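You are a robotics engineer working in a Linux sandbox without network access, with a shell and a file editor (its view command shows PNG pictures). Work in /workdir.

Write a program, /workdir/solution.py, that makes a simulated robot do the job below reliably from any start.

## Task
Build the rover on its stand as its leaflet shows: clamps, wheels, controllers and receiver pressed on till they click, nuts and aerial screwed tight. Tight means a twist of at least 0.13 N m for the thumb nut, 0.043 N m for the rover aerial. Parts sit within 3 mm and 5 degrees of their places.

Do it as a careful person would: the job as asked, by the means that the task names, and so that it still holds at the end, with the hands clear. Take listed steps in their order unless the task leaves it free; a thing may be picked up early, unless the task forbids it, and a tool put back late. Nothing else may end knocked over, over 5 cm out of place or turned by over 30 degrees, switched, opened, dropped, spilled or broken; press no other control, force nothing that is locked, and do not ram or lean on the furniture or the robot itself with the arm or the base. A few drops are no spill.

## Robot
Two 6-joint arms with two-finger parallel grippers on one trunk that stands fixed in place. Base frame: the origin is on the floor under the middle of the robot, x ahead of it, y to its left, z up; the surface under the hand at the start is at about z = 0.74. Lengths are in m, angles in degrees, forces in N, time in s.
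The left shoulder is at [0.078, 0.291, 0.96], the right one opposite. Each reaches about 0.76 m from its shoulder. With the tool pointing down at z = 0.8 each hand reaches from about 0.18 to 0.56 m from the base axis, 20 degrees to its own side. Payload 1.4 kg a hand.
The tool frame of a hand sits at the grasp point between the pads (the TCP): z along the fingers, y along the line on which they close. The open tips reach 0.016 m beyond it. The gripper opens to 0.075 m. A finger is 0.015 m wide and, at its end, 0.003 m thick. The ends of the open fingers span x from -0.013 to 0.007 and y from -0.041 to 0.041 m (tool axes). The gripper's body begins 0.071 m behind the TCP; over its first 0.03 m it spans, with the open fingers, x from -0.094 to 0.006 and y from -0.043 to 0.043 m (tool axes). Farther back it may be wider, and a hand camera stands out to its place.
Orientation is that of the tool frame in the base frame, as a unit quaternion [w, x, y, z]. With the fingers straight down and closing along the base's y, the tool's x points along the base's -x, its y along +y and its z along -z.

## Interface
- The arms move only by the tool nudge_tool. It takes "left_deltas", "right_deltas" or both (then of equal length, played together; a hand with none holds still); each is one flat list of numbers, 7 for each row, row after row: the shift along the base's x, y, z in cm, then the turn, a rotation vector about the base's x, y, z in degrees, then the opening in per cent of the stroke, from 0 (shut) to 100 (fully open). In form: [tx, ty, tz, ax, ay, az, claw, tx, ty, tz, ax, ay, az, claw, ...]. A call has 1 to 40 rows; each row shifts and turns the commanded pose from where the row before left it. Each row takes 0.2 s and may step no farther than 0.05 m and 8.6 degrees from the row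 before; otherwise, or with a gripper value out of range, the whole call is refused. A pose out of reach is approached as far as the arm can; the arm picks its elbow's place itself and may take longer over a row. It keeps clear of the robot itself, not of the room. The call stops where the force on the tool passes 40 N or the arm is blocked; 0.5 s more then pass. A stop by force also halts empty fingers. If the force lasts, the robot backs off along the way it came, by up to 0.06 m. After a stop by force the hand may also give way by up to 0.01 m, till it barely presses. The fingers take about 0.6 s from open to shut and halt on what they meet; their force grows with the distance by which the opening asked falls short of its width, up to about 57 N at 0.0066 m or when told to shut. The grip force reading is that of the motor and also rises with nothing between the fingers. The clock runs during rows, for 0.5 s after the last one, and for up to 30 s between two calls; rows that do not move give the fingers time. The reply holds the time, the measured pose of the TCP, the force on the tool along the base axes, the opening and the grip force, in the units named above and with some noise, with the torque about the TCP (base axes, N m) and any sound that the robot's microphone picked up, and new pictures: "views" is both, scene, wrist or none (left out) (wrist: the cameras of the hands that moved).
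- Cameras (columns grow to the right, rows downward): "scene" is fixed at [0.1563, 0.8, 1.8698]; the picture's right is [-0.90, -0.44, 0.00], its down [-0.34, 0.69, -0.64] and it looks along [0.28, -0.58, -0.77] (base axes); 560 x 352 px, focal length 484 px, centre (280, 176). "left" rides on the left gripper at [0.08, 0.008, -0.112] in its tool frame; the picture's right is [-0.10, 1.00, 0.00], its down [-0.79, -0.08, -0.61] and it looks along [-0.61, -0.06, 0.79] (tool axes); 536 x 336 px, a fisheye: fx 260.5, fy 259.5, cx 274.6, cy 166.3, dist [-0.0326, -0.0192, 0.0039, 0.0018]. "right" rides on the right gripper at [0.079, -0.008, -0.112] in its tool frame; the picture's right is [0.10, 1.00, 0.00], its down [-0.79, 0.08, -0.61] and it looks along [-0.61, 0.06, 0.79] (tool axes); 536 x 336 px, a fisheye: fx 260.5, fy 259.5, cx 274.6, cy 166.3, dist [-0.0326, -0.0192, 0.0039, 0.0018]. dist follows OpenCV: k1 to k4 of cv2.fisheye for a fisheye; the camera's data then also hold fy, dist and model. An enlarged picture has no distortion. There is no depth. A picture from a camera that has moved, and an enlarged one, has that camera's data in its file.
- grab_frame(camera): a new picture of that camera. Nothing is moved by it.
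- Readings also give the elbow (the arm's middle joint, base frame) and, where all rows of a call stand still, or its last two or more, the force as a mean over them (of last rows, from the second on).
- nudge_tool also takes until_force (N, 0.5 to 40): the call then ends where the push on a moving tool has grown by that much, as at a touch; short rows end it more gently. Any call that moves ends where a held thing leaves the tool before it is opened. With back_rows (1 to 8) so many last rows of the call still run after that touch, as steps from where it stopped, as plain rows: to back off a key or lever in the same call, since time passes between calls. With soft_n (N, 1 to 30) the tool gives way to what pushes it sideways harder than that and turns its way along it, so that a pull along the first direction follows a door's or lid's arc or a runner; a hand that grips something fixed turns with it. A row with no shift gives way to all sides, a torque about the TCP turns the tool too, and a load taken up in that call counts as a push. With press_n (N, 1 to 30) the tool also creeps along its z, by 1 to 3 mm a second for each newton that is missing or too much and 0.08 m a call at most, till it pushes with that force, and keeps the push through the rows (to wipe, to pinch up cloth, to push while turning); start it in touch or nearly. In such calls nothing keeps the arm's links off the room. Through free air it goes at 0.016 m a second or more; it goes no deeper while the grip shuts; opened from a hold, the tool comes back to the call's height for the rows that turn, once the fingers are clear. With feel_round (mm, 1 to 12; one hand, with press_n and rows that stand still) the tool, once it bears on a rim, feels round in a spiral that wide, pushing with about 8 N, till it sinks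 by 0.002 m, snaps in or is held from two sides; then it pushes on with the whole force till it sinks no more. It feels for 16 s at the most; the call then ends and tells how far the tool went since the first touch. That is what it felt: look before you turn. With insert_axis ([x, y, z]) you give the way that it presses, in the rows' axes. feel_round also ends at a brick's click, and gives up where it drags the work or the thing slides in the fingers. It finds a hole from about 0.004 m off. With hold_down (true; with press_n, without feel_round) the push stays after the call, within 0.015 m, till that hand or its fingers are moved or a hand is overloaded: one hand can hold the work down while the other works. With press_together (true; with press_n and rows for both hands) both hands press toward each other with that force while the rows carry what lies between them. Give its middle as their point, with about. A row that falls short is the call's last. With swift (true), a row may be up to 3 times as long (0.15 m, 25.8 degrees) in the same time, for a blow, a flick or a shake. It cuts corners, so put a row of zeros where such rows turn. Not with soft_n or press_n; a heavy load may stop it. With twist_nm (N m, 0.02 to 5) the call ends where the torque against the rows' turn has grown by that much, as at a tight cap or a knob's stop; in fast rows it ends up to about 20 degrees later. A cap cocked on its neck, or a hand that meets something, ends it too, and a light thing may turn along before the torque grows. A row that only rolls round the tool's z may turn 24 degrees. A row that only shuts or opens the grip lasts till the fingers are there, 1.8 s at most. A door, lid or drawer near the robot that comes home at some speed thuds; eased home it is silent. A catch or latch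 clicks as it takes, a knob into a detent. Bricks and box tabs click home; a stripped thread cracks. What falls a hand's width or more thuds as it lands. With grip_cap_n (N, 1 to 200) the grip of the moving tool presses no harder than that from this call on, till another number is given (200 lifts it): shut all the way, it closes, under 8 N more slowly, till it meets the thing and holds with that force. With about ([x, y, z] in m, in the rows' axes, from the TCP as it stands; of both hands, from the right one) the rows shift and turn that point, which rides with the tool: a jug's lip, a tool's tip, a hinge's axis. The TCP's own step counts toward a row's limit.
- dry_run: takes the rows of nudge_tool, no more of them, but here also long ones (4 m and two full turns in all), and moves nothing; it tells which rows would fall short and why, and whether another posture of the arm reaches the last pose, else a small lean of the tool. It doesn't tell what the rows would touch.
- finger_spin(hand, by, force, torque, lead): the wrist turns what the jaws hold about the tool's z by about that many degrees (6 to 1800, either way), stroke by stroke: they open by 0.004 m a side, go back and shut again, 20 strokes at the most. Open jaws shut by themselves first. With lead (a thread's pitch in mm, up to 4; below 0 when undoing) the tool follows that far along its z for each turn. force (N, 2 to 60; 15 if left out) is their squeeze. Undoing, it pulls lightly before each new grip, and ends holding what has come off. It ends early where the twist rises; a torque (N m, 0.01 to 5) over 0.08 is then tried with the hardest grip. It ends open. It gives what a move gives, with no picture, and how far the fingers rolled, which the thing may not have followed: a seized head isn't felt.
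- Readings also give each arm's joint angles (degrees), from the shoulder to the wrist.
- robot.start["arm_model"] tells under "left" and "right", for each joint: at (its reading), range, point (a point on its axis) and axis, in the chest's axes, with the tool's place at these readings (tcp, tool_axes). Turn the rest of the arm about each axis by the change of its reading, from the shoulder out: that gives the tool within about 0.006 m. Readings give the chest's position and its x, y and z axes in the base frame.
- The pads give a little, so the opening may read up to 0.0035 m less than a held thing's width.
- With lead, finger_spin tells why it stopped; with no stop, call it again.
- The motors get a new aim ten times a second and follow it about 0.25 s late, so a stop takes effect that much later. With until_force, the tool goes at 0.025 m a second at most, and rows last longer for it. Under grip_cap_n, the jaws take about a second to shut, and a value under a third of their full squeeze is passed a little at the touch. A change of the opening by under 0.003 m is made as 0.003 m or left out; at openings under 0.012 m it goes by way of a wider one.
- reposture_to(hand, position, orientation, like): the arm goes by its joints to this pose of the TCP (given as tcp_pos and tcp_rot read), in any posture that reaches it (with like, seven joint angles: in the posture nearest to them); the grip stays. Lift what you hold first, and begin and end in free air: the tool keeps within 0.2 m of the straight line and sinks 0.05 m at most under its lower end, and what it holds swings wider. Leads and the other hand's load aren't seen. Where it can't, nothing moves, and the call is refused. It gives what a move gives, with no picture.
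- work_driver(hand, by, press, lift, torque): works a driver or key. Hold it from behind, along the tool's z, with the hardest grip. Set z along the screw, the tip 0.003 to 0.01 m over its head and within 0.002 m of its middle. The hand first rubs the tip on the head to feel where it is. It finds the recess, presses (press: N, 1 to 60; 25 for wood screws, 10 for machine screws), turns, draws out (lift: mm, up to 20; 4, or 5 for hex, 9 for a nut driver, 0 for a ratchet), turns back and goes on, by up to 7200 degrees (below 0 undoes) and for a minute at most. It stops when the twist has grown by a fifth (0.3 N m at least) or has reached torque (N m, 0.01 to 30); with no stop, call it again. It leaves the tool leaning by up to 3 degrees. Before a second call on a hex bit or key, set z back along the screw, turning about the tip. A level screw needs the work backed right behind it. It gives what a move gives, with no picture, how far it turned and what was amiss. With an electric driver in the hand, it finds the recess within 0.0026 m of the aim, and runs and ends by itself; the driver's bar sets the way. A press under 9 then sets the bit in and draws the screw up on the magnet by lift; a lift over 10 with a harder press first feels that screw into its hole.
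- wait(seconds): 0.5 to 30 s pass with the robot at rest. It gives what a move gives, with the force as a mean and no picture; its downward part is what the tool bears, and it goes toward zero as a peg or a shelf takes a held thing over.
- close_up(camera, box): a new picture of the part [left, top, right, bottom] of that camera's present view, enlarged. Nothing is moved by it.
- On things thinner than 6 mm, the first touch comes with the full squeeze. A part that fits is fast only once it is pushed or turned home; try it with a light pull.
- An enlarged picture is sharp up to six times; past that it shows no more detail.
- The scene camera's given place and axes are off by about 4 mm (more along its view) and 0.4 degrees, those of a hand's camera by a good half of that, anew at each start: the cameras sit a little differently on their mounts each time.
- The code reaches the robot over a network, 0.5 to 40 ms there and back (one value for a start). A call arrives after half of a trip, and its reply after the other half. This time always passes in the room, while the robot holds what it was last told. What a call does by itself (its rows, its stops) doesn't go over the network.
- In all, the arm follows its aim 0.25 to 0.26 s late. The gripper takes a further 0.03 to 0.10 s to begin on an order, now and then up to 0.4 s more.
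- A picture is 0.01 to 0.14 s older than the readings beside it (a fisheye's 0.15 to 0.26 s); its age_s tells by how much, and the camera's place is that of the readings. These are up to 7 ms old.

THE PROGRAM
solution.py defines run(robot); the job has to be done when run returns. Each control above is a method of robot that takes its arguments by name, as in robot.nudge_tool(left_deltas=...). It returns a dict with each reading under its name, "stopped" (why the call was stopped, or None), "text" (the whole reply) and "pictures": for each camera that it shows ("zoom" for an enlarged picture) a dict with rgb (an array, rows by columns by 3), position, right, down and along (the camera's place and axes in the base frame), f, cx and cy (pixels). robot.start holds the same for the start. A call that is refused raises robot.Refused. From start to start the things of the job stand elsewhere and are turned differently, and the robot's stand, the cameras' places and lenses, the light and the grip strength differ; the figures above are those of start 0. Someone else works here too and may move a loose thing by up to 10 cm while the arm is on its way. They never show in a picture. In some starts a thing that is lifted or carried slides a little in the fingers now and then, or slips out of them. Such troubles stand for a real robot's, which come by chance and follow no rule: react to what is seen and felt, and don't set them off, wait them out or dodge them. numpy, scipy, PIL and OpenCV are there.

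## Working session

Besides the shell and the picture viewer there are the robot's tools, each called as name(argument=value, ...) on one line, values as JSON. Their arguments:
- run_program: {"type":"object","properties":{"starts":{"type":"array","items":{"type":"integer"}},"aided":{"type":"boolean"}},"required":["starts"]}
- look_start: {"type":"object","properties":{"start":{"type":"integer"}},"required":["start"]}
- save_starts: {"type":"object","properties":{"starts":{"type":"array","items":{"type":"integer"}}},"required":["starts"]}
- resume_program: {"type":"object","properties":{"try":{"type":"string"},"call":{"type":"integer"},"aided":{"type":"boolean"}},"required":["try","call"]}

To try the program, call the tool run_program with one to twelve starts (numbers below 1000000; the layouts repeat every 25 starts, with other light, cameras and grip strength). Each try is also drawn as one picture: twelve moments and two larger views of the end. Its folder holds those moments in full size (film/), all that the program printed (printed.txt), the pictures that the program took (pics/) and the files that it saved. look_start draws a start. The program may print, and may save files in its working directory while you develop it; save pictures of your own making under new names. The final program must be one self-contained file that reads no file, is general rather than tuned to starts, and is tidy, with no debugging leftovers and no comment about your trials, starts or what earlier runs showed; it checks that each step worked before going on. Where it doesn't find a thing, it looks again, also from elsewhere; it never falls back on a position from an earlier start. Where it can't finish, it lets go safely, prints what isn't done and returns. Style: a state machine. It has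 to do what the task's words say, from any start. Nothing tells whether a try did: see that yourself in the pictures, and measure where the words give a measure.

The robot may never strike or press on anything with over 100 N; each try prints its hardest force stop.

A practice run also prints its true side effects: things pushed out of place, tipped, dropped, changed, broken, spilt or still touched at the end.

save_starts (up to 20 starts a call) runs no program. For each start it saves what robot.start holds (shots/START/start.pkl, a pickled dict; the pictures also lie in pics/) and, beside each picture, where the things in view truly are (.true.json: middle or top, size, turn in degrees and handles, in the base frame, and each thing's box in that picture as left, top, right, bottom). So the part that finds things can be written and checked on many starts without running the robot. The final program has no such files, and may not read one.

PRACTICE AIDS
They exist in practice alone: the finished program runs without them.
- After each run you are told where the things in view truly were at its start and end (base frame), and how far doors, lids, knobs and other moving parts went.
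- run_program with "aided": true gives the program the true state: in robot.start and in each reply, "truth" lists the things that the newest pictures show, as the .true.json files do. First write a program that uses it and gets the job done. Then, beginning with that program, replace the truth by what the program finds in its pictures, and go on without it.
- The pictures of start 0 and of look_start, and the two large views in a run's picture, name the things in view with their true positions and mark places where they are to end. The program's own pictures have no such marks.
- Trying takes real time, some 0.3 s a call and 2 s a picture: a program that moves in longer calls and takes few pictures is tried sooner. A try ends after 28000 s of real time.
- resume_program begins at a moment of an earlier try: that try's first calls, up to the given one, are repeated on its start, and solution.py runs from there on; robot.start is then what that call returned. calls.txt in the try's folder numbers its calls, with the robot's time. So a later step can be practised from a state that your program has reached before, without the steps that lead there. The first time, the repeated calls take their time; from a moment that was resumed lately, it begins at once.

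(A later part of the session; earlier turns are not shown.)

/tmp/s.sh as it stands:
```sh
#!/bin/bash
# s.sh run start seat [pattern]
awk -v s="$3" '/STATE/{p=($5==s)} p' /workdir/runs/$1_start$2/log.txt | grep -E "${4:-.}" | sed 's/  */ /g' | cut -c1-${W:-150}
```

```bash
cd /workdir; cat src/b_models.py src/d_arms.py
```

```text
from a_geometry import *  #dev


# ---------------------------------------------------------------- solid models

class Solid:
    """A convex body between two matching polygons. An unseen one only hides and blocks."""

    def __init__(self, lower, upper, paint, seen=True):
        lower, upper = np.array(lower, float) * MM, np.array(upper, float) * MM
        n = len(lower)
        i = np.arange(n)
        j = (i + 1) % n
        self.corners = np.vstack([lower, upper])
        self.centre = self.corners.mean(0)
        self.radius = np.linalg.norm(self.corners - self.centre, axis=1).max()
        caps = [np.cross(p - p.mean(0), p[j] - p.mean(0)).sum(0) for p in (lower, upper)]
        normals = np.vstack([caps, np.cross(upper[j] - lower, upper - lower[j])])
        normals /= np.linalg.norm(normals, axis=1)[:, None]
        anchors = np.vstack([lower[0], upper[0], lower])
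        self.normals = normals * np.sign(((anchors - self.centre) * normals).sum(1))[:, None]
        self.offsets = (anchors * self.normals).sum(1)
        self.edges = np.vstack([np.c_[i, j, 0 * i, 2 + i], np.c_[n + i, n + j, 0 * i + 1, 2 + i],
                                np.c_[j, n + j, 2 + i, 2 + j]])
        self.sharp = (normals[self.edges[:, 2]] * normals[self.edges[:, 3]]).sum(1) ** 2 < 0.72
        self.paint, self.seen = paint, seen

    def moved(self, M):
        return Solid(*np.split(move(M, self.corners) / MM, 2), self.paint, self.seen)


def span(half, at=0.0):
    return at - half, at + half


def taper(lower, upper, zs, paint, seen=True):
    """A body between two upright rectangles, each given as (xs, ys)."""
    rings = [[(xs[0], ys[0], z), (xs[1], ys[0], z), (xs[1], ys[1], z), (xs[0], ys[1], z)]
             for (xs, ys), z in zip((lower, upper), zs)]
    return Solid(*rings, paint, seen)


def box(xs, ys, zs, paint, seen=True):
    return taper((xs, ys), (xs, ys), zs, paint, seen)


def rod(radii, zs, paint, x=0.0, sides=24, seen=True):
    a = np.arange(sides) * 2 * np.pi / sides
    rings = [np.c_[x + r * np.cos(a), r * np.sin(a), 0 * a + z] for r, z in zip(np.broadcast_to(radii, 2), zs)]
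    return Solid(*rings, paint, seen)


def fence(x, inner, outer, zs, paint, y=0.0):
    return ([box(span(outer[0], x), (y + s * inner[1], y + s * outer[1]), zs, paint) for s in (-1, 1)]
            + [box((x + s * inner[0], x + s * outer[0]), span(outer[1], y), zs, paint) for s in (-1, 1)])


AXLE, POST, POST_TOP, STUD_TOP, SOCKET_TOP = 62.1, 43.55, 33.2, 44.9, 20.35
WALL_INSIDE, WALL_TOP = 49.3, 15.6
DECK_FLOOR, MAST, MAST_FOOT, MAST_TOP = 3.0, 73.1, 8.2, 14.7
CONTROLLER_X, RECEIVER_X = 15.95, -71.45


def chassis_model():
    solids = [box(span(91.8), span(52.07), (-2.6, 0), 'dark'), box((-92, -88.3), span(51.9), (0, 6.4), 'orange'),
              *fence(0, (35.5, 18), (37.7, 20.2), (0, 5.4), 'dark')]
    for s in (-1, 1):
        wall = (s * WALL_INSIDE, s * 52.07)
        solids += [box(span(AXLE - 4.6), wall, (0, WALL_TOP), 'dark'),
                   *fence(s * AXLE, (7.46, 3.1), (10.04, 6.04), (0, SOCKET_TOP), 'dark'),
                   rod(4.55, (0, POST_TOP), 'brass', s * POST, 6),
                   rod(2.5, (POST_TOP, STUD_TOP - 1.5), 'steel', s * POST),
                   rod((2.5, 1.5), (STUD_TOP - 1.5, STUD_TOP), 'steel', s * POST),
                   box(span(25.9), (s * 52.7, s * 59.9), (-32.5, 4.7), 'wood'),
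                   box((s * 92.2, s * 98.4), span(16.9), (-32.5, 4.7), 'wood')]
        for e in (-1, 1):
            solids += [box((e * (AXLE + 4.6), e * 88), wall, (0, WALL_TOP), 'dark'),
                       box(span(4.6, e * AXLE), wall, (0, 5), 'dark')]
            solids += [box((e * AXLE + k * 10.43, e * AXLE + k * 13), (s * 6.5, s * WALL_INSIDE), (0, 7), 'dark')
                       for k in (-1, 1)]
    return solids


MODELS = {
    'chassis': chassis_model(),
    'motor': [rod((9, 10), (-28.5, -27.5), 'black'), rod(10, (-27.5, -24.7), 'black'), rod(10, (-24.7, -19.6), 'steel'),
              rod(10, (-19.6, -9.7), 'red'), rod(10, (-9.7, -3.6), 'steel'),
              box(span(9.7), span(9.7), (-3.6, 12.85), 'brass'), rod(3.5, (12.85, 18.1), 'brass'),
              rod(2.5, (18.1, 27), 'steel'), rod((2.5, 1.5), (27, 28.5), 'steel')],
    'clamp': [box(span(38), span(8.1), (0, 8.9), 'orange'), box(span(3.05), span(7.1), (-10.8, 0), 'orange'),
              taper((span(1.85), span(5.9)), (span(3.05), span(7.1)), (-12, -10.8), 'orange')],
    'wheel': [rod(27.5, span(7.9), 'black', sides=48), rod(19.45, span(9.82), 'yellow', sides=36),
              rod(2.6, (-9.84, -5), 'hole'), *[rod((26.6, 25.65), (s * 7.9, s * 9.8), 'black', sides=48) for s in (-1, 1)]],
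    'battery': [box(span(34.9), span(17.4), (0, 18.7), 'blue')],
    'deck': [box(span(88), span(26), (0, DECK_FLOOR), 'blue'),
             *[box(span(88), (s * 23.7, s * 26), (DECK_FLOOR, 9.5), 'blue') for s in (-1, 1)],
             *[s for x in (CONTROLLER_X, -CONTROLLER_X) for s in fence(x, (11.35, 15.85), (13.6, 18.1), (DECK_FLOOR, 7.3), 'blue')],
             *fence(RECEIVER_X, (10.85, 17.3), (13.05, 19.55), (DECK_FLOOR, 7.3), 'blue'),
             *[rod(3, (0.01, DECK_FLOOR + 0.01), 'hole', s * POST) for s in (-1, 1)],
             rod(6.5, (DECK_FLOOR, MAST_FOOT), 'brass', MAST, 6), rod(2.5, (MAST_FOOT, MAST_TOP - 1.5), 'steel', MAST),
             rod((2.5, 1.5), (MAST_TOP - 1.5, MAST_TOP), 'steel', MAST)],
    'nut': [rod(9.8, (0.5, 12.6), 'red'), rod(2.8, (1, 12.62), 'hole')],
    'controller': [box(span(15.45), span(10.75), (0, 7.4), 'red'), box(span(13.45), span(9.8), (7.4, 8.7), 'steel'),
                   *[box(span(0.47, 3.71 * k), span(9.8), (8.7, 16.1), 'steel') for k in np.arange(-3.5, 4)]],
    'receiver': [box(span(16.9), span(10.9), (0, 13.55), 'dark'), box((-14.95, 6), span(9), (13.55, 13.57), 'white')],
    'aerial': [rod(6.3, (0, 28.7), 'black'), rod((6.3, 4.25), (28.7, 34.2), 'black'), rod((4.25, 3.5), (34.2, 77.6), 'black'),
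               rod((3.5, 2.35), (77.6, 80), 'black')],
    'holder': [box(span(20), span(20), (0, 2.7), 'wood'), *fence(0, (7.8, 7.8), (12.2, 12.2), (2.7, 13.9), 'wood')],
    'rack': [box((-33, 139), span(48), (0, 5), 'wood'), *fence(73, (8.3, 4.4), (15, 11), (5, 16.7), 'wood'),
             rod(2.2, (5, 14), 'wood', 122, 8),
             *[s for y in (-26, 26) for s in fence(0, (22, 11.5), (25.5, 15), (5, 10), 'wood', y)]],
}
CONTENTS = {'rack': [('wheel', pose(rx(-90), (0, y * MM, 32.3 * MM))) for y in (-26, 26)],
            'holder': [('aerial', shift(z=2.7))]}

FINGER = [((-5.6, 6), (0, 2.8), 16), ((-22, 6), (0, 6.4), -5.5), ((-40.5, 6), (0.85, 15.8), -30),
          ((-94, 6), (3, 27), -70)]
PALM = [box((-100, 6.5), span(45), (-102, -70), 'finger', False),
        box((-100, -14), span(30), (-200, -102), 'finger', False),
        box((-14, 80), span(14), (-136, -124), 'finger', False),
        box(span(14, 84), span(22), (-132, -104), 'finger', False)]


@functools.lru_cache(64)
def fingers(width, paint='finger'):
    """The two fingers in the tool's frame, at an opening given in metres."""
    sides = [[((xs, [s * (y + width / MM / 2) for y in ys]), z) for xs, ys, z in FINGER] for s in (-1, 1)]
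    return [taper(a[0], b[0], (a[1], b[1]), paint, b[1] > -40) for rings in sides for a, b in zip(rings, rings[1:])]
from c_vision import *  #dev


# ---------------------------------------------------------------- the arms and their calibration

STROKE = 0.075
PLAY = 0.11
HOME = np.array([0, 10, 90, 80, 90, 0.0])
LAG = np.array([0.11, 0.33, 0.16, 0.13, 0.14, 0.14])
STIFFNESS = np.array([1.4, 1.4, 1.4, 0.175, 0.175, 0.175])
MOST_LAG, MOST_FORCE = 21, 34
ELBOW_ROOM, ELBOW_STEADY = 30, 55
PRESSES = (5, 12, 18, 24, 28, 32)
SLANTS = np.array([r * rz(a)[:2, 0] for r in np.arange(0, 0.36, 0.025) for a in range(0, 360, 15)])


class Trouble(Exception):
    """A step did not come off as planned."""


def steps_between(A, B, length, angle):
    """Poses on the straight way from A to B, at most that many metres and degrees apart."""
    way, turn = B[:3, 3] - A[:3, 3], turn_vector(B[:3, :3] @ A[:3, :3].T)
    n = int(max(np.linalg.norm(way) / length, np.linalg.norm(turn) / angle)) + 1
    return [pose(turn_matrix(turn * k / n) @ A[:3, :3], A[:3, 3] + way * k / n) for k in range(1, n + 1)]


def gap(A, B):
    """The turn (degrees) and the shift (millimetres) from A to B, along the base's axes."""
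    return np.r_[turn_vector(B[:3, :3] @ A[:3, :3].T), (B[:3, 3] - A[:3, 3]) / MM]


def beyond(M, x):
    """The pose whose gap from M is x."""
    return pose(turn_matrix(x[:3]) @ M[:3, :3], M[:3, 3] + x[3:] * MM)


class Arm:
    """One arm. 'read' and 'aim' are poses as the robot counts them; all others are true poses."""

    def __init__(self, hand, robot):
        self.hand, self.robot = hand, robot
        self.calibration, self.play, self.yaw = Calibration(hand), 0.0, None
        self.claw, self.load, self.sag, self.clicked, self.popped = 100.0, None, np.zeros(3), False, False
        self.lens = {k: robot.start['pictures'][hand][k] for k in ('f', 'cx', 'cy')}
        self.update(robot.start)
        self.aim, self.adrift, self.other, self.tried = self.read, False, None, []
        self.mount = inv(self.read) @ camera_pose(robot.start['pictures'][hand])

    def update(self, reply):
        w, x, y, z = reply[self.hand + '_tcp_rot']
        self.read = pose(Rotation.from_quat([x, y, z, w]).as_matrix(), reply[self.hand + '_tcp_pos'])
        self.q = np.delete(np.array(reply[self.hand + '_joint angles'], float), 2)
        self.width = reply[self.hand + '_grip_width']
        self.force = np.array(reply.get(self.hand + '_mean force', reply[self.hand + '_wrist_force']), float)
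        self.torque = np.array(reply[self.hand + '_torque'], float)
        yaw = inverse(self.hand, self.read)[0]
        self.play = float(np.clip(self.play - (yaw - (self.yaw or yaw)), -PLAY, PLAY))
        self.yaw = yaw

    @property
    def pose(self):
        return self.calibration.tool(self)

    def joints(self, M):
        """The joint readings at which the tool truly stands at a pose, or at each of a stack of poses."""
        base, tool = self.calibration.ends()
        return inverse(self.hand, inv(base) @ M @ inv(tool)) - self.calibration.offsets(self.play)

    def at(self, q):
        base, tool = self.calibration.ends()
        return base @ forward(self.hand, q + self.calibration.offsets(self.play)) @ tool

    def room(self, M, elbow=ELBOW_ROOM):
        """How many degrees the joints keep from their ends at a pose, or at a stack of poses; below 0 is out of reach."""
        q = self.joints(M)
        return np.minimum(np.minimum(q - LOW, HIGH - q).min(-1), q[..., 2] + min(self.calibration.x[2], 0) - elbow)

    def strain(self, T, room):
        """The cost of tool poses: it grows near the ends of the arm's reach, and near poses that this step has tried."""
        apart = [((T - M)[..., :3, :] / (0.3, 0.3, 0.3, 0.015)) ** 2 for M in self.tried]
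        return 1.5 * np.exp(-np.abs(room) / 8) + sum(2 * np.exp(-d.sum((-1, -2))) for d in apart)

    def restate_aim(self):
        """Gives the robot the aim outright: a call that ends early leaves it with one that the readings do not show."""
        x, y, z, w = Rotation.from_matrix(self.aim[:3, :3]).as_quat().tolist()
        self.adrift = False
        with contextlib.suppress(self.robot.Refused):
            self.update(self.robot.reposture_to(hand=self.hand, position=self.aim[:3, 3].tolist(), orientation=[w, x, y, z],
                                                like=np.insert(inverse(self.hand, self.aim), 2, 0).tolist()))

    def send(self, aims, still=0, **options):
        """Plays aims as rows, then stands still; returns why the call ended early, if it did."""
        if self.adrift:
            self.restate_aim()
        rows = []
        for M in aims:
            for way in steps_between(self.aim, M, 0.048, 8.4):
                for step in steps_between(self.aim, reachable(self.hand, way), 0.049, 8.5):
                    x = gap(self.aim, step)
                    rows.append([*(x[3:] / 10), *x[:3], self.claw])
                    self.aim = step
        rows += [[0, 0, 0, 0, 0, 0, self.claw]] * still
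        for i in range(0, len(rows), 40):
            deltas = {self.hand + '_deltas': [float(v) for row in rows[i:i + 40] for v in row]}
            reply = self.robot.nudge_tool(**deltas, **options)
            self.update(reply)
            self.clicked |= any(word in str(reply.get('heard')) for word in ('snap', 'click'))
            self.popped |= 'pop' in str(reply.get('heard'))
            stopped = reply['stopped'] or ('out of reach' in reply['text'] or self.q[2] < 12) and 'fell short'
            if stopped:
                self.aim, self.adrift, self.other.adrift = reachable(self.hand, self.read), True, True
                return stopped
        return None

    def led(self, poses):
        """Aims for a way through poses, with each joint led by as much as its friction holds it back."""
        q = self.joints(np.array([self.pose, *poses]))
        ways = np.diff(q, axis=0)
        return [nudged(forward(self.hand, a), self.sag) for a in q[1:] + LAG * np.tanh(ways * len(ways) / 0.08)]

    def follow(self, poses, still=1):
        stopped = self.send(self.led(poses), still)
        if stopped and 'left the tool' in stopped and not self.load:
            stopped = self.send(self.led(poses[np.argmin([np.abs(gap(self.pose, M)).sum() for M in poses]):]), still)
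        if stopped:
            raise Trouble(f'the {self.hand} arm {stopped}')

    def line(self, M, step=0.012, still=1):
        self.follow(steps_between(self.pose, M, step, 400 * step), still)

    def come_to_rest(self):
        """Stretched far out, an arm goes on moving after its call has ended; this waits until it stands."""
        for _ in range(4 if self.q[2] < ELBOW_STEADY else 0):
            before = self.read
            self.send([], 1)
            if np.abs(gap(before, self.read)[3:]).max() < 1:
                break

    def allow_for(self, miss):
        self.sag = np.clip(self.sag + 0.4 * miss, -2.5 * MM, 2.5 * MM)

    def settle(self, M, slack, point=np.eye(4), tries=3):
        """Goes to M anew until a frame on the tool rests within slack (millimetres along the base's axes) of its place."""
        for _ in range(tries):
            self.come_to_rest()
            miss = (M @ point - self.pose @ point)[:3, 3]
            if (np.abs(miss) < np.array(slack) * MM).all():
                break
            self.allow_for(miss)
            self.line(M, still=0)

    def motions(self, M, point):
        """How each joint moves a point on the tool, which stands at M."""
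        at = inv(self.calibration.ends()[0]) @ pose(None, point)
        return joint_motions(self.hand, self.joints(M) + self.calibration.offsets(self.play), at)

    def pushing(self, M, force, point, twist=0.0):
        """The aim that makes the soft joints, held at M, press with force (N) at point and twist about the vertical."""
        motions = self.motions(M, point)
        torques = motions[3:].T @ np.asarray(force, float) * MM * 180 / np.pi + motions[2] * twist
        return forward(self.hand, self.joints(M) + torques / STIFFNESS)

    def straightest(self, M, push, point, force):
        """A force with that part along push, slanted no more than is needed to keep the wrist's lag behind its aim
        moderate and the aim within the joints' ranges; and the share by which it still goes beyond that."""
        motions = self.motions(M, point)
        forces = force * (push + SLANTS @ square_to(push))
        bends = forces @ motions[3:] * MM * 180 / np.pi / STIFFNESS
        q = self.joints(M) + bends
        shares = np.max([np.linalg.norm(bends @ motions[:3].T, axis=1) / MOST_LAG, np.linalg.norm(forces, axis=1) / MOST_FORCE,
                         1 + np.maximum(LOW - q, q - HIGH).max(1).clip(0) / 6], axis=0)
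        return forces[shares.argmin()], shares.min() - 1

    def lean_on(self, M, force, point, steps=2, still=1):
        """Leans, held at the tool pose M, with a force at a point."""
        way = gap(self.aim, self.pushing(M, force, point))
        return self.send([beyond(self.aim, way * k / steps) for k in range(1, steps + 1)], still)

    def press(self, M, push, point, forces=PRESSES):
        """Presses at a point along the direction push, ever harder, until something clicks. Each press eases off
        within its call, since an arm that ends a call far behind its aim counts as blocked."""
        light = forces[0] * push
        self.lean_on(M, light, point)
        for force, excess in (self.straightest(M, push, point, f) for f in forces[1:]):
            if self.clicked or excess > 0.7 or np.linalg.norm(np.cross(gap(M, self.pose)[3:], push)) > 7:
                break
            if self.send([self.pushing(M, light + k * (force - light), point) for k in (0.25, 0.5, 0.7, 0.85, 1, 1, 1, 0.6, 0.25, 0)]):
                break
            say('     press', force, excess, gap(M, self.pose), self.force)  #dev
        self.lean_on(M, 0.5 * push, point, steps=3)

    def open_to(self, width, still=2, **options):
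        self.claw = float(np.clip(100 * width / STROKE, 0, 100))
        self.send([], still, **options)

    def look(self, centre, radius):
        """An enlarged picture of the ball of that radius round a point."""
        self.come_to_rest()
        p = move(inv(self.pose @ self.calibration.mount @ self.mount), np.asarray(centre, float))
        angle, half = np.arctan2(np.hypot(p[0], p[1]), p[2]), self.lens['f'] * np.arctan(radius / np.linalg.norm(p))
        uv = self.lens['f'] * angle * (1 - 0.04 * angle ** 2) * p[:2] / (np.hypot(p[0], p[1]) + 1e-9)
        half = np.clip(half, 42, 166)
        uv = np.clip(uv + (self.lens['cx'], self.lens['cy']), half, np.array([536, 336]) - half)
        reply = self.robot.close_up(camera=self.hand, box=[int(v) for v in (*(uv - half), *(uv + half))])
        view = view_of(reply['pictures']['zoom'])
        view.arm, view.q, view.play, view.read, view.width = self, self.q, self.play, self.read, self.width
        view.local = inv(self.read) @ view.pose
        view.pose, view.tool = self.calibration.camera(view), inv(self.calibration.mount @ view.local)
        return view


class Calibration:
    """What one arm misreads: six joint offsets, its base's pose, a turn of its camera and a shift of its tool."""

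    def __init__(self, hand):
        self.hand, self.sights, self.x, self.camera_shift = hand, [], np.zeros(18), np.zeros(3)
        self.pivot, hidden = pose(None, forward(hand, HOME)[:3, 3]), np.eye(18)
        hidden[9:12, :6] = -joint_motions(hand, HOME, self.pivot)[3:]
        spread = hidden * [1, 0.8, 0.8, 3.5, 2.5, 3, 0.7, 0.7, 0.05, 10, 10, 5, 0.25, 0.25, 0.25, 1, 1, 2]
        self.covariance = spread @ spread.T
        self.prior = np.linalg.inv(self.covariance)

    def offsets(self, play):
        return self.x[:6] + np.r_[play, np.zeros(5)]

    def ends(self):
        """The errors of base and tool, as motions."""
        return self.pivot @ small_pose(self.x[6:12]) @ inv(self.pivot), shift(*self.x[15:])

    @property
    def mount(self):
        """The camera's error, as a motion in the tool's frame."""
        return pose(turn_matrix(self.x[12:15])) @ pose(None, self.camera_shift)

    def tool(self, state):
        """The true pose that goes with a reading."""
        base, tool = self.ends()
        return base @ forward(self.hand, state.q + self.offsets(state.play)) @ inv(forward(self.hand, state.q)) @ state.read @ tool

    def camera(self, view):
        return self.tool(view) @ self.mount @ view.local

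    def slopes(self, view, frame):
        """How a thing at frame seems to move in the view for each number, and the noise that no number explains."""
        tool = inv(frame) @ self.tool(view)
        J = -np.c_[joint_motions(self.hand, view.q + self.offsets(view.play), inv(self.ends()[0]) @ frame),
                   carry_over(inv(frame) @ self.pivot), carry_over(tool)]
        return J, 0.003 * np.outer(J[:, 0], J[:, 0]) + doubt([0.06, 0.06, 0.06, 0.3, 0.3, 0.3], tool)

    def doubt(self, view, frame):
        """The covariance of where the view shows a thing that stands at frame."""
        J, noise = self.slopes(view, frame)
        return J @ self.covariance @ J.T + noise

    def add(self, view, frame, fit):
        """Learns from the sight of a thing whose place is known."""
        sight = SimpleNamespace(q=view.q, play=view.play, read=view.read, local=view.local, frame=frame, pose=fit.pose,
                                covariance=np.linalg.inv(fit.information + 1e-3 * np.eye(6)))
        self.sights = self.sights[:8] + self.sights[8:][-14:] + [sight]
        for _ in range(3 if len(self.sights) < 8 else 1):
            information, pull = self.prior.copy(), -self.prior @ self.x
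            for sight in self.sights:
                J, noise = self.slopes(sight, sight.frame)
                miss = six_numbers(inv(sight.frame) @ self.camera(sight) @ sight.pose)
                noise = noise + sight.covariance
                odd = miss @ np.linalg.solve(noise + J @ self.covariance @ J.T, miss)
                weight = np.linalg.inv(noise) / max(1.0, odd / 15)
                information += J.T @ weight @ J
                pull += J.T @ weight @ miss
            self.covariance = np.linalg.inv(information)
            self.x = self.x + self.covariance @ pull
```

```bash
cd /workdir; for s in 50 51 54 60 53 58; do echo "=== $s"; W=130 /tmp/s.sh 028 $s 4 'STATE|ROUTE|TROUBLE|dragged|grip|MISFIT|aim|SKIP' | head -28; done
```

```text
=== 50
[241 443s] STATE plan 4 clamp
[241 443s] ROUTE left 8.9 staged 1.3 [603.22 131.91 747.82]
[241 443s] STATE inspect 4 clamp
[244 465s] STATE plan 4 clamp
[244 465s] ROUTE left 8.9 staged 1.57 [603.95 132.52 746.99]
[244 465s] STATE take 4 clamp
[256 491s] grip 8.0 for 8.9 [-0.14 -0.3 0.06 0.42 -0.3 -0.14]
[260 494s] STATE stage 4 clamp
[267 507s] STATE plan 4 clamp
[267 507s] ROUTE left 8.9 1.75 [440.08 29.52 746.14]
[267 507s] STATE inspect 4 clamp
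[269 519s] STATE plan 4 clamp
[269 519s] ROUTE right 8.9 staged 1.87 [ 683.23 -166.66 747.46]
[269 519s] STATE inspect 4 clamp
[272 536s] STATE plan 4 clamp
[272 536s] STATE drag 4 clamp
[279 556s] dragged 0.0 [ 0.01 -0.71 -0.01 1.73 -2.37 0.95] [30. 0. 0.]
[281 559s] STATE search 4 clamp
[283 563s] STATE plan 4 clamp
[283 563s] ROUTE left 8.9 1.52 [467.04 22.39 747.34]
[283 563s] STATE inspect 4 clamp
[285 574s] STATE plan 4 clamp
[285 574s] STATE drag 4 clamp
[292 593s] dragged 0.0 [ 0.51 -0.32 0. 1.67 2.17 1.08] [ 7.76 28.98 0. ]
[294 596s] STATE search 4 clamp
[297 605s] STATE plan 4 clamp
[297 605s] ROUTE left 8.9 1.37 [473.39 29.69 747.21]
[297 605s] STATE inspect 4 clamp
=== 51
[287 516s] STATE plan 4 clamp
[287 516s] STATE drag 4 clamp
[295 536s] dragged 0.0 [-0.28 0.51 0.25 -6.8 -0.2 10.84] [30. 0. 0.]
[297 538s] STATE search 4 clamp
[299 542s] STATE plan 4 clamp
[299 542s] ROUTE right 8.9 2.39 [ 458.93 -206.23 747.23]
[299 542s] STATE inspect 4 clamp
[301 551s] STATE plan 4 clamp
[301 551s] STATE drag 4 clamp
[308 569s] dragged 0.0 [-0.24 -0.74 0.13 1.52 2.64 2.54] [30. 0. 0.]
[310 572s] STATE search 4 clamp
[312 576s] STATE plan 4 clamp
[312 576s] ROUTE right 8.9 1.63 [ 478.05 -197.04 747.13]
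[312 576s] STATE inspect 4 clamp
[314 588s] STATE plan 4 clamp
[314 588s] STATE drag 4 clamp
[321 603s] dragged 0.0 [ 0.02 -0.84 0.02 -0.68 1.14 4.76] [30. 0. 0.]
[323 606s] STATE search 4 clamp
[325 610s] STATE plan 4 clamp
[325 610s] ROUTE right 8.9 1.87 [ 502.79 -189.4 747.1 ]
[325 610s] STATE inspect 4 clamp
[327 619s] STATE plan 4 clamp
[327 619s] STATE drag 4 clamp
[334 637s] dragged 0.0 [-0.1 -0.69 0.03 2.17 -0.41 1.44] [30. 0. 0.]
[336 640s] STATE search 4 clamp
[338 644s] STATE plan 4 clamp
[338 644s] ROUTE right 8.9 1.98 [ 525.46 -180.9 747.07]
[338 644s] STATE inspect 4 clamp
=== 54
[238 409s] STATE plan 4 clamp
[238 409s] ROUTE right 8.9 2.04 [ 333.42 -223.25 747.96]
[238 409s] STATE inspect 4 clamp
[241 426s] STATE plan 4 clamp
[241 426s] ROUTE left 8.9 staged 2.01 [730.94 410.91 747.9 ]
[241 426s] STATE inspect 4 clamp
[244 445s] STATE plan 4 clamp
[244 445s] STATE drag 4 clamp
[251 465s] dragged 0.0 [-0.16 -0.39 0.01 0.56 0.96 1.62] [30. 0. 0.]
[253 468s] STATE search 4 clamp
[255 471s] STATE plan 4 clamp
[255 471s] ROUTE right 8.9 1.67 [ 357.09 -225.98 747.5 ]
[255 471s] STATE inspect 4 clamp
[257 483s] STATE plan 4 clamp
[257 483s] STATE drag 4 clamp
[264 499s] dragged 0.0 [ 0.02 -0.85 0.1 2.96 2.48 -0.62] [30. 0. 0.]
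[266 502s] STATE search 4 clamp
[268 505s] STATE plan 4 clamp
[268 505s] ROUTE right 8.9 1.52 [ 398. -224.1 747.57]
[268 505s] STATE inspect 4 clamp
[270 517s] STATE plan 4 clamp
[270 517s] STATE drag 4 clamp
[277 535s] dragged 0.0 [ 0.3 -0.84 0. 2.43 3.02 -0.98] [28.98 7.76 0. ]
[279 538s] STATE search 4 clamp
[281 541s] STATE plan 4 clamp
[281 541s] ROUTE right 8.9 staged 1.51 [ 436.75 -213.88 747.41]
[281 541s] STATE inspect 4 clamp
[283 558s] STATE plan 4 clamp
=== 60
[277 472s] STATE plan 4 clamp
[277 472s] ROUTE left 8.9 1.1 [320.43 203.95 748. ]
[277 472s] STATE inspect 4 clamp
[279 488s] TROUBLE the left arm stopped in row 29 (left hand): the arm was blocked (arm near the robot's body); the commanded pose
[279 488s] STATE recover 4 clamp
[279 488s] STATE plan 4 clamp
[279 488s] ROUTE left 8.9 1.11 [320.43 203.95 748. ]
[279 488s] STATE inspect 4 clamp
[281 494s] TROUBLE the left arm fell short
[281 494s] STATE recover 4 clamp
[281 494s] STATE plan 4 clamp
[281 494s] ROUTE left 8.9 1.11 [320.43 203.95 748. ]
[281 494s] STATE inspect 4 clamp
[283 500s] TROUBLE the left arm fell short
[283 500s] STATE recover 4 clamp
[283 500s] STATE plan 4 clamp
[283 500s] ROUTE left 8.9 1.11 [320.43 203.95 748. ]
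[283 500s] STATE inspect 4 clamp
[285 506s] TROUBLE the left arm fell short
[285 506s] STATE recover 4 clamp
[285 506s] STATE plan 4 clamp
[285 506s] ROUTE left 8.9 1.11 [320.43 203.95 748. ]
[285 506s] STATE inspect 4 clamp
[287 512s] TROUBLE the left arm fell short
[287 512s] STATE recover 4 clamp
[287 512s] STATE plan 4 clamp
[287 512s] ROUTE left 8.9 1.11 [320.43 203.95 748. ]
[287 512s] STATE inspect 4 clamp
=== 53
[226 409s] STATE plan 4 clamp
[226 409s] ROUTE right 8.9 staged 3.32 [ 555.55 -244.65 747.33]
[226 409s] STATE inspect 4 clamp
[228 428s] STATE plan 4 clamp
[228 428s] ROUTE right 8.9 staged 3.14 [ 560.39 -240.48 749.62]
[228 428s] STATE take 4 clamp
[237 458s] grip 7.7 for 8.9 [-0.27 0.1 -0.08 -0.89 -0.4 1.98]
[241 461s] STATE stage 4 clamp
[248 476s] STATE plan 4 clamp
[248 476s] ROUTE right 8.9 1.91 [319.62 -78.18 746.84]
[248 476s] STATE inspect 4 clamp
[250 486s] STATE plan 4 clamp
[250 486s] STATE drag 4 clamp
[256 500s] dragged 0.0 [-1.08 0.86 -0.14 -1.55 -7.84 4.39] [15. 25.98 0. ]
[258 503s] STATE search 4 clamp
[260 506s] STATE plan 4 clamp
[260 506s] ROUTE right 8.9 2.02 [332.71 -61.16 747. ]
[260 506s] STATE inspect 4 clamp
[262 514s] STATE plan 4 clamp
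[262 514s] STATE drag 4 clamp
[270 534s] dragged 0.0 [-0.17 -0.61 -0.28 0.11 -0.7 0.08] [30. 0. 0.]
[272 537s] STATE search 4 clamp
[274 540s] STATE plan 4 clamp
[274 540s] STATE drag 4 clamp
[281 582s] dragged 0.0 [ 0.44 -0.32 0.06 1.83 1.3 -0.23] [ 0. 30. 0.]
[283 585s] STATE search 4 clamp
[285 589s] STATE plan 4 clamp
[285 589s] ROUTE right 8.9 2.03 [342.65 -38.85 746.98]
=== 58
[376 632s] STATE plan 4 clamp
[376 632s] ROUTE right 8.9 staged 0.93 [ 409.15 -125.8 747.94]
[376 632s] STATE inspect 4 clamp
[378 646s] STATE plan 4 clamp
[378 646s] ROUTE right 8.9 staged 1.65 [ 409.34 -126.25 746.66]
[378 646s] STATE take 4 clamp
[385 669s] grip 8.0 for 8.9 [-0.02 -0.14 0.26 0.94 0.27 1.27]
[388 672s] STATE stage 4 clamp
[395 685s] STATE plan 4 clamp
[395 685s] ROUTE right 8.9 1.47 [ 478.38 -428.81 746.6 ]
[395 685s] STATE inspect 4 clamp
[397 696s] STATE plan 4 clamp
[397 696s] ROUTE right 8.9 staged 2.41 [ 425.09 -304.91 746.18]
[397 696s] STATE inspect 4 clamp
[399 711s] STATE plan 4 clamp
[399 711s] ROUTE right 8.9 staged 1.75 [ 425.74 -303.36 747.34]
[399 711s] STATE take 4 clamp
[406 726s] grip 8.0 for 8.9 [ 0.15 0.06 -0.08 0.09 0.21 0.54]
[409 728s] STATE stage 4 clamp
[416 740s] STATE plan 4 clamp
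[416 740s] ROUTE right 8.9 2.07 [ 437.53 -269.27 746.36]
[416 740s] STATE inspect 4 clamp
[418 751s] STATE plan 4 clamp
[418 751s] STATE drag 4 clamp
[425 769s] dragged 0.0 [ 0.16 0.89 0.35 -4.42 1.84 -0.26] [-15. 25.98 0. ]
[427 772s] STATE search 4 clamp
[429 776s] STATE plan 4 clamp
[429 776s] ROUTE right 8.9 1.76 [ 423.56 -240.13 747.24]
```

```bash
cd /workdir; cat dev/plan.py dev/full.py; cat dev/harness.py
```

```text
from harness import *
from i_machine import *
import g_job
builtins.say=lambda *a:None
class Fake:
    def __init__(s,n): s.start=pickle.load(open(f'/workdir/shots/{n}/start.pkl','rb'))
def world(n):
    cks=sorted(glob.glob(f'/workdir/runs/{os.environ.get("RUN","020")}_start{n}/ck/*_choose.pkl'))
    if cks:
        w=pickle.load(open(cks[0],'rb'))
        for a in w.arms: a.tried=[]; a.adrift=False
        return w
    f=f'/tmp/world{n}.pkl'
    if os.path.exists(f): return pickle.load(open(f,'rb'))
    w=Builder(Fake(n)); w.park=lambda a:None
    rgb,ff,c,P=pickle.load(open(sorted(glob.glob(f'/workdir/runs/*_start{n}/overview.pkl'))[-1],'rb'))
    g_job.overview=lambda r:View(rgb,ff,c,P); builtins.keep=lambda *a:None
    t0=time.time(); w.look_from_above(); print('survey',time.time()-t0,w.missing()); del w.park; w.robot=None
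    for a in w.arms: a.robot=None
    pickle.dump(w,open(f,'wb')); return w
def desc(T): return f"lean{np.degrees(np.arccos(-T[2,2])):3.0f} az{heading(T[:,2]):4.0f}"
def frc(a,T,push,pt):
    F=[(f,a.straightest(T,push,pt,f)) for f in PRESSES]; F=[(f,np.linalg.norm(np.cross(v,push))/f) for f,(v,e) in F if e<=0.7] or [(0,0)]
    return f'{max([0]+[f for f,s in F if s<0.01])}/{F[-1][0]}N@{F[-1][1]:.2f}'
def bd(w,t):
    d=best_drag(w.arms,t,w.points(t),w.later_points(t)); print('   force',d and d[2]); return d and (d[0],d[1][0],d[1][-1])
def tidy(w):
    tried=[]
    while 1:
        t0=time.time()
        parts=[t for t in w.things if t.name in GRIPS and t.rest is not None and t.name!='wheel']
        t=next((t for t in sorted(parts,key=lambda t:stretch(t.pose[:3,3])) if tried.count(t.name)<4 and w.awkward(t)),None)
        if t is None: print(f'tidy done {time.time()-t0:.1f}s'); return
        tried.append(t.name); d=bd(w,t)
        print(f' TIDY {t.name} {np.round(t.pose[:2,3]*1000)} {time.time()-t0:.1f}s',d and f'{d[0].hand[0]} {desc(d[1])} {desc(d[2])} {np.round((d[2]-d[1])[:2,3]*1000)}',flush=True)
        if d: t.put(nudged(t.pose,(d[2]-d[1])[:3,3]))
        else: tried+=[t.name]*4
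if __name__=='__main__':
  for n in sys.argv[1:]:
    w=world(int(n)); print('start',n,w.chassis.pose[:2,3]*1000)
    w.seats=leaflet()
    for p in w.seats[:int(os.environ.get('UPTO',99))]:
        t0=time.time(); line=''; ts=w.loose(p.name)
        if not ts: print(p.name,'missing'); continue
        for k in range(4):
            c=w.route(ts,p)
            if c is None:
                t=ts[0]; d=bd(w,t); line+=f' DRAG{t.pose[:2,3]*1000}'
                if d is None: line+=' NONE'; break
                t.put(nudged(t.pose,(d[2]-d[1])[:3,3])); line+=f' {d[0].hand[0]} {desc(d[1])} {(d[2]-d[1])[:2,3]*1000}'; continue
            t=c.take.thing; ts=[t]
            line+=f" | {c.arm.hand[0]} w{c.take.width*1000:.0f} {desc(c.take.tool)} > {desc(c.leave.tool)} {'stage' if c.staged else 'fit'} {c.cost:.1f}"
            t.put(c.leave.part); t.home=None; t.rest=KINDS[t.name].rests[0]
            if not c.staged: break
        t.put(w.base_of(p).pose@p.home,w.chassis)
        p.done=True
        if p.name=='deck': w.frame.append(t)
        if p.finish=='squeeze':
            t1=time.time(); t.put(w.chassis.pose@nudged(p.home,MM*p.way),w.chassis); hub=p.home[:3,3]+11*MM*p.way
            V=list(itertools.islice(vices(w.arms,w.chassis.pose,hub,w.points()),3))
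            for a,T,o in V[:1]:
                L=inv(w.chassis.pose)@T
                line+=f' VICE{len(V)} {a.hand[0]} {desc(T)} yaw{heading(T[:,1])-90:.0f} tilt{np.degrees(T[2,1]):.0f} o{o*1000:.0f} at{np.round((move(L,np.array([0,0,.016]))-hub)*1000)} room{a.room(T):.0f} {time.time()-t1:.1f}s'
            if not V: line+=' NOVICE'
            t.put(w.chassis.pose@p.home,w.chassis)
        if p.finish in('poke','click','squeeze'):
            way=w.chassis.pose[:3,:3]@p.way; pt=t.pose[:3,3]+way*(move(pose(t.pose[:3,:3]),SURFACES[t.name])@way).max()
            k=next(pokes(w.arms,pt,-way,w.points(t),26),None); line+=' poke '+(f'{k[0].hand[0]} {desc(k[1])} {frc(*k,-way,pt)}' if k else 'NONE')
            if c and p.finish=='click': line+=' hand '+frc(c.arm,c.leave.tool,-way,t.pose[:3,3])
        if p.finish=='screw':
            a,T=best_arc(w.arms,Station(p.name,t.pose,w.points(t),UP)); line+=f' arc {a and a.hand[0]} {15*len(T)-15} {len(T) and desc(T[0])}'
        print(f'{p.name:10s}{time.time()-t0:4.1f}s',line,flush=True)
import sys; sys.path.insert(0,'/workdir/dev')
from harness import *
from i_machine import *
ONLY={}
def run(robot):
    choose,finish=Builder.do_choose,Builder.do_finish
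    def do_choose(self):
        for i,s in enumerate(self.seats): s.done|=i not in ONLY.get(start_no()%25,range(18))
        return choose(self)
    def do_finish(self):
        if self.seat and not self.seat.done and self.seat.name!='deck':
            say('SKIPPED',self.seats.index(self.seat),self.seat.name); print('SKIPPED',self.seats.index(self.seat),self.seat.name)
            self.seat.done=True; self.visits=0
            if any(a.load for a in self.arms): finish(self)
            return 'choose'
        return finish(self)
    Builder.do_choose,Builder.do_finish=do_choose,do_finish
    begin(robot,Builder).run()
"""Development only: traces, checkpoints."""
import re,sys,os,pickle,time,builtins,json
sys.path.insert(0,'/workdir/src'); sys.path.insert(0,'/workdir/dev')
from dv import *
class Link:
    def __init__(s,robot,calls=0): s.robot=robot; s.calls=calls; s.start=robot.start; s.Refused=robot.Refused; s.t=robot.start['t']; s.log=[]
    def __getattr__(s,name):
        if name.startswith('__'): raise AttributeError(name)
        def call(**k):
            r=getattr(s.robot,name)(**k); s.calls+=1; s.t=r.get('t',s.t)
            if r.get('stopped'): say('   !',name,'stopped:',r.get('stopped'))
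            for line in str(r.get('text','')).split('\n'):
                bare=re.sub(r'[-\d.]+','#',line)[:200]
                if not re.match('t:|left|right|chest|truth|stopped|stops so|# times',bare): say('   TEXT',line[:300])
            if r.get('truth'): H.truth=r['truth']
            return r
        return call
    def __reduce__(s): return (int,(s.calls,))
H=SimpleNamespace(truth=[],lines=set(),link=None,n=0,pictures=True)
def say(*a):
    with open('log.txt','a') as f: print(f'[{H.link.calls} {H.link.t:.0f}s]' if H.link else '',*[np.round(x,2) if isinstance(x,(float,np.ndarray,np.floating)) else x for x in a],file=f)
def trace(tag,view,fit,solids,others,guess,sure=0.0):
    H.n+=1; name=f'{H.link.calls:04d}_{tag}' if H.link else f'x{H.n}_{tag}'
    while os.path.exists(f'tr/{name}.jpg'): name=name[:4]+'x'+name[4:]
    d=gap_(view.pose@guess,view.pose@fit.pose)
    say('  see',tag,'found',fit.found,'sure',sure,'surprise',round(fit.surprise,1),'moved',d)
    if H.pictures:
        os.makedirs('tr',exist_ok=True)
        Image.fromarray(draw(view,[(solids,fit.pose)],others,scale=1,text=f'{name} {fit.found:.2f}')).save(f'tr/{name}.jpg',quality=88)
        pickle.dump(dict(rgb=view.rgb,f=view.f,centre=view.centre,pose=view.pose,fit=fit.pose,guess=guess,tool=getattr(view,'tool',None),width=getattr(view,'width',None)),open(f'tr/{name}.pkl','wb'))
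def gap_(A,B): return np.r_[turn_vector(B[:3,:3]@A[:3,:3].T),(B[:3,3]-A[:3,3])/MM]
def keep(name,x): pickle.dump(x,open(name+'.pkl','wb'))
def checkpoint(job,label):
    os.makedirs('ck',exist_ok=True); pickle.dump(job,open(f'ck/{H.link.calls:04d}_{label}.pkl','wb'))
builtins.say,builtins.trace,builtins.keep,builtins.checkpoint=say,trace,keep,checkpoint
def start_no(): return int(os.getcwd().split('_start')[1].split('_')[0].split('/')[0])
def truth(*names):
    for t in H.truth:
        if any(n in str(t.get('name')) for n in names): say('   TRUTH',{k:v for k,v in t.items() if k not in('size','box','handles','boxes')})
def begin(robot,cls):
    """A fresh job, or the one saved at the moment that this run resumes from."""
    if robot.start['t']>0:
        best=None
        for f in sorted(glob.glob('/workdir/runs/*/ck/*.pkl'),key=os.path.getmtime):
            if f.split('/')[3].split('_start')[1].split('_')[0]==os.getcwd().split('_start')[1].split('_')[0] and f.split('/')[3][:3]+'/'+f.split('/')[-1][:4] in open('/workdir/dev/resume.txt').read().split(): best=f
        job=pickle.load(open(best,'rb')); H.link=Link(robot,job.robot); job.robot=H.link
        for a in job.arms: a.robot=H.link
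        say('resumed',best)
        return job
    H.link=Link(robot); return cls(H.link)
```

```bash
cd /workdir; cat src/a_geometry.py | sed -n 60,179p; sed -n 1,70p src/e_world.py
```

```text
def inv(M):
    return pose(M[:3, :3].T, -M[:3, :3].T @ M[:3, 3])


def move(M, points):
    return points @ M[:3, :3].T + M[:3, 3]


def turn_vector(R):
    return np.degrees(Rotation.from_matrix(R).as_rotvec())


def turn_matrix(v):
    return cv2.Rodrigues(np.radians(np.asarray(v, float)))[0]


def small_pose(x):
    """The pose of six numbers: a turn in degrees and a shift in millimetres."""
    return pose(turn_matrix(x[:3]), np.asarray(x[3:]) * MM)


def six_numbers(M):
    return np.r_[turn_vector(M[:3, :3]), M[:3, 3] / MM]


def carry_over(M):
    """Takes the six numbers of a small motion from the frame M to the frame that M is given in."""
    R = M[:3, :3]
    return np.block([[R, np.zeros((3, 3))], [np.cross(M[:3, 3] / MM, R.T).T * np.pi / 180, R]])


def doubt(sigmas, frame=np.eye(4)):
    """The covariance of six independent errors that are given in the axes of frame."""
    A = carry_over(frame) * np.asarray(sigmas, float)
    return A @ A.T


def level(M):
    """The frame at M's origin with the base's axes, as seen from M."""
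    return inv(M) @ pose(None, M[:3, 3])


def square_to(v):
    """Two unit vectors at right angles to v and to each other."""
    return np.linalg.svd(v[None])[2][1:]


def heading(v):
    return np.degrees(np.arctan2(v[1], v[0]))


def wrap(a):
    return (a + 180) % 360 - 180


def tool_axes(yaw, lean, side=0.0):
    """Fingers down and camera behind, leaned outward about the closing line, then sideways, then turned."""
    return rz(yaw) @ ry(-lean) @ rx(side) @ np.diag([-1.0, 1.0, -1.0])


# ---------------------------------------------------------------- the arm's kinematics

UPPER, FORE, ELBOW_STEP, WRIST, HAND, CRANK = 0.264, 0.245, 0.06, 0.074, 0.1657, 0.044
LOW = np.array([-75.0, -88, 22, -88, 2, -118])
HIGH = np.array([75.0, 118, 150, 88, 178, 118])


def shoulder(hand):
    return np.array([0.06, 0.3 * SIDE[hand], 0.96])


def links(hand, q):
    """The frames after each joint, and last the TCP."""
    s = SIDE[hand]
    steps = [pose(rz(-s * q[0]), shoulder(hand)), pose(ry(q[1]), (0.02, 0, 0)), pose(ry(q[2]), (0, 0, UPPER)),
             pose(ry(q[3]), (-ELBOW_STEP, 0, FORE)), pose(rx(-s * (q[4] - 90)), (0, 0, WRIST)), pose(rz(-s * q[5])),
             pose(None, (CRANK, 0, HAND))]
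    return list(itertools.accumulate(steps, np.matmul))


def forward(hand, q):
    return links(hand, q)[-1]


def inverse(hand, M, least_elbow=0.0):
    """The joint angles for a TCP pose, or for a stack of them. Out of reach, the elbow comes out as straight as it may."""
    s, x, z = SIDE[hand], M[..., :3, 0].T, M[..., :3, 2].T
    w = (M[..., :3, 3] - shoulder(hand)).T - HAND * z - CRANK * x
    yaw = np.arctan2(w[1], w[0])
    (x_out, x_side), (z_out, z_side) = ((np.cos(yaw) * v[0] + np.sin(yaw) * v[1],
                                         np.cos(yaw) * v[1] - np.sin(yaw) * v[0]) for v in (x, z))
    pitch, swing = np.arctan2(z_out, z[2]) % (2 * np.pi), np.arcsin(np.clip(z_side, -1, 1))
    roll = np.arctan2(np.cos(swing) * x_side - np.sin(swing) * (np.sin(pitch) * x_out + np.cos(pitch) * x[2]),
                      np.cos(pitch) * x_out - np.sin(pitch) * x[2])
    out, up = np.hypot(w[0], w[1]) - 0.02 - WRIST * np.sin(pitch), w[2] - WRIST * np.cos(pitch)
    fore, kink = np.hypot(FORE, ELBOW_STEP), np.arctan2(ELBOW_STEP, FORE)
    bend = np.arccos(np.clip((out ** 2 + up ** 2 - UPPER ** 2 - fore ** 2) / (2 * UPPER * fore), -1, 1))
    bend = np.maximum(bend, np.radians(least_elbow) - kink)
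    lift = np.arctan2(out, up) - np.arctan2(fore * np.sin(bend), UPPER + fore * np.cos(bend))
    elbow = bend + kink
    return np.degrees([-s * yaw, lift, elbow, pitch - lift - elbow, np.pi / 2 + s * swing, -s * roll]).T


def reachable(hand, M):
    """The pose nearest to M that the joints' ranges allow; a little of the tool's direction is given up before its place."""
    nearest = M
    for attempt in range(5):
        P = forward(hand, np.clip(inverse(hand, pose(nearest[:3, :3], M[:3, 3]), LOW[2]), LOW, HIGH))
        if attempt and np.linalg.norm((P - M)[:3, :3]) > 0.2:
            break
        nearest = P
    return nearest


def joint_motions(hand, q, frame):
    """For each joint (a column), the six numbers of the motion that one degree gives, in the axes of frame."""
    s, back = -SIDE[hand], inv(frame)
    return np.array([sign * carry_over(back @ link)[:, axis]
                     for link, axis, sign in zip(links(hand, q), (2, 1, 1, 1, 0, 2), (s, 1, 1, 1, s, s))]).T
from d_arms import *  #dev


# ---------------------------------------------------------------- finding things on the table

def kind(count, signs, rests=((np.eye(3), 0),), period=360):
    """How many there are, their signs (a paint, its middle in mm, its area in mm2), the ways they lie, their symmetry."""
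    return SimpleNamespace(count=count, signs=signs, rests=[shift(z=z) @ pose(R) for R, z in rests], period=period)


KINDS = {
    'chassis': kind(1, [('orange', (-90, 0, 4), 100, 1500), ('dark', (0, 0, 5), 9000, 40000)], [(None, STAND / MM)]),
    'rack': kind(2, [('wood', (62, 0, 5), 5000, 26000)]),
    'holder': kind(1, [('wood', (0, 0, 5), 500, 3500)], period=90),
    'deck': kind(1, [('blue', (0, 0, 4), 3500, 16000)]),
    'battery': kind(1, [('blue', (0, 0, 12), 900, 5500)], period=180),
    'clamp': kind(2, [('orange', (0, 0, 3), 250, 2400)], [(rx(90), 8.1)]),
    'motor': kind(4, [('red', (0, 0, -14.6), 50, 600)], [(ry(90), 9.9)]),
    'nut': kind(2, [('red', (0, 0, 7), 120, 900)], period=10),
    'controller': kind(2, [('red', (0, 0, 5), 50, 1500), ('any', (0, 0, 8), 200, 2400)], period=180),
    'receiver': kind(1, [('dark', (0, 0, 7), 200, 2000), ('any', (0, 0, 7), 300, 2400)]),
    'wheel': kind(4, [('yellow', (0, 0, 0), 200, 2500)], [(rx(-90), 27.3)]),
    'aerial': kind(1, [('black', (0, 0, 30), 300, 2500)], [(None, 0), (ry(90), 6.3)]),
}
WORK_AREA = np.array([[0.26, -0.78], [0.84, 0.56]])


def surface(solids, spacing=2.5 * MM):
    """Points along all edges of the solids, and more sparsely over their ends."""
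    points = []
    for s in solids:
        ends = list(s.corners[s.edges[:, :2]])
        for ring in np.split(s.corners, 2):
            lines = [(ring[0], ring[1], ring[3], ring[2])] if len(ring) == 4 else []
            for a, b, c, d in lines:
                n = int(np.linalg.norm(b - a) / (3 * spacing)) + 2
                ends += list(zip(np.linspace(a, b, n)[1:-1], np.linspace(c, d, n)[1:-1]))
        points += [np.linspace(a, b, int(np.linalg.norm(b - a) / spacing) + 2) for a, b in ends]
    points = np.vstack(points)
    return points[np.unique(np.round(points / (0.5 * spacing)), axis=0, return_index=True)[1]]


SURFACES = {name: surface(solids) for name, solids in MODELS.items()}


class Thing:
    """A thing that lies loose (on the table, in one of its rests), or rides on a parent: the chassis or an arm."""

    def __init__(self, name, M, merit=0.0, rest=None):
        self.name, self.local, self.parent, self.merit, self.rest = name, M, None, merit, rest
        self.home, self.gripped, self.spread = None, None, 8.0

    @property
    def pose(self):
        return self.local if self.parent is None else self.parent.pose @ self.local

    @property
    def solids(self):
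        return MODELS[self.name]

    def put(self, M, parent=None):
        self.parent, self.local = parent, M if parent is None else inv(parent.pose) @ M


def with_contents(name):
    return MODELS[name] + [s.moved(M) for inner, M in CONTENTS.get(name, []) for s in MODELS[inner]]


def stretch(point):
    """How far a point lies from the nearer shoulder, as seen from above."""
```

```bash
cd /workdir; W=330 /tmp/s.sh 028 60 4 | sed -n 1,22p; echo; grep -h "stopped:" runs/028_start*/log.txt | sed 's/^\[[0-9]* [0-9]*s\]//; s/row [0-9]*/row N/' | cut -c1-170 | sort | uniq -c | sort -rn | head -20
```

```text
[277 472s] STATE plan 4 clamp
[277 472s] ROUTE left 8.9 1.1 [320.43 203.95 748. ]
[277 472s] STATE inspect 4 clamp
[279 488s] ! nudge_tool stopped: stopped in row 29 (left hand): the arm was blocked (arm near the robot's body); the commanded pose is now the measured one
[279 488s] TROUBLE the left arm stopped in row 29 (left hand): the arm was blocked (arm near the robot's body); the commanded pose is now the measured one
[279 488s] STATE recover 4 clamp
[279 488s] STATE plan 4 clamp
[279 488s] ROUTE left 8.9 1.11 [320.43 203.95 748. ]
[279 488s] STATE inspect 4 clamp
[281 494s] TROUBLE the left arm fell short
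[281 494s] STATE recover 4 clamp
[281 494s] STATE plan 4 clamp
[281 494s] ROUTE left 8.9 1.11 [320.43 203.95 748. ]
[281 494s] STATE inspect 4 clamp
[283 500s] TROUBLE the left arm fell short
[283 500s] STATE recover 4 clamp
[283 500s] STATE plan 4 clamp
[283 500s] ROUTE left 8.9 1.11 [320.43 203.95 748. ]
[283 500s] STATE inspect 4 clamp
[285 506s] TROUBLE the left arm fell short
[285 506s] STATE recover 4 clamp
[285 506s] STATE plan 4 clamp

     46     ! nudge_tool stopped: stopped in row N (right hand): the torque grew by the amount asked; the commanded pose is now the measured one
     16     ! nudge_tool stopped: stopped in row N (right hand): the force on the tool passed its limit at 40 N (the readings are from after the stop); the commanded pose is now 
      9     ! nudge_tool stopped: stopped in row N (right hand): the arm was blocked; the commanded pose is now the measured one
      8     ! nudge_tool stopped: stopped in row N (left hand): the torque grew by the amount asked; the commanded pose is now the measured one
      2     ! nudge_tool stopped: stopped in row N (right hand): the held thing left the tool; the commanded pose is now the measured one
      2     ! nudge_tool stopped: stopped in row N (right hand): the arm was blocked (forearm on something outside); the commanded pose is now the measured one
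      2     ! nudge_tool stopped: stopped in row N (left hand): the arm was blocked; the commanded pose is now the measured one
      1     ! nudge_tool stopped: stopped in row N (left hand): the arm was blocked (arm near the robot's body); the commanded pose is now the measured one
```

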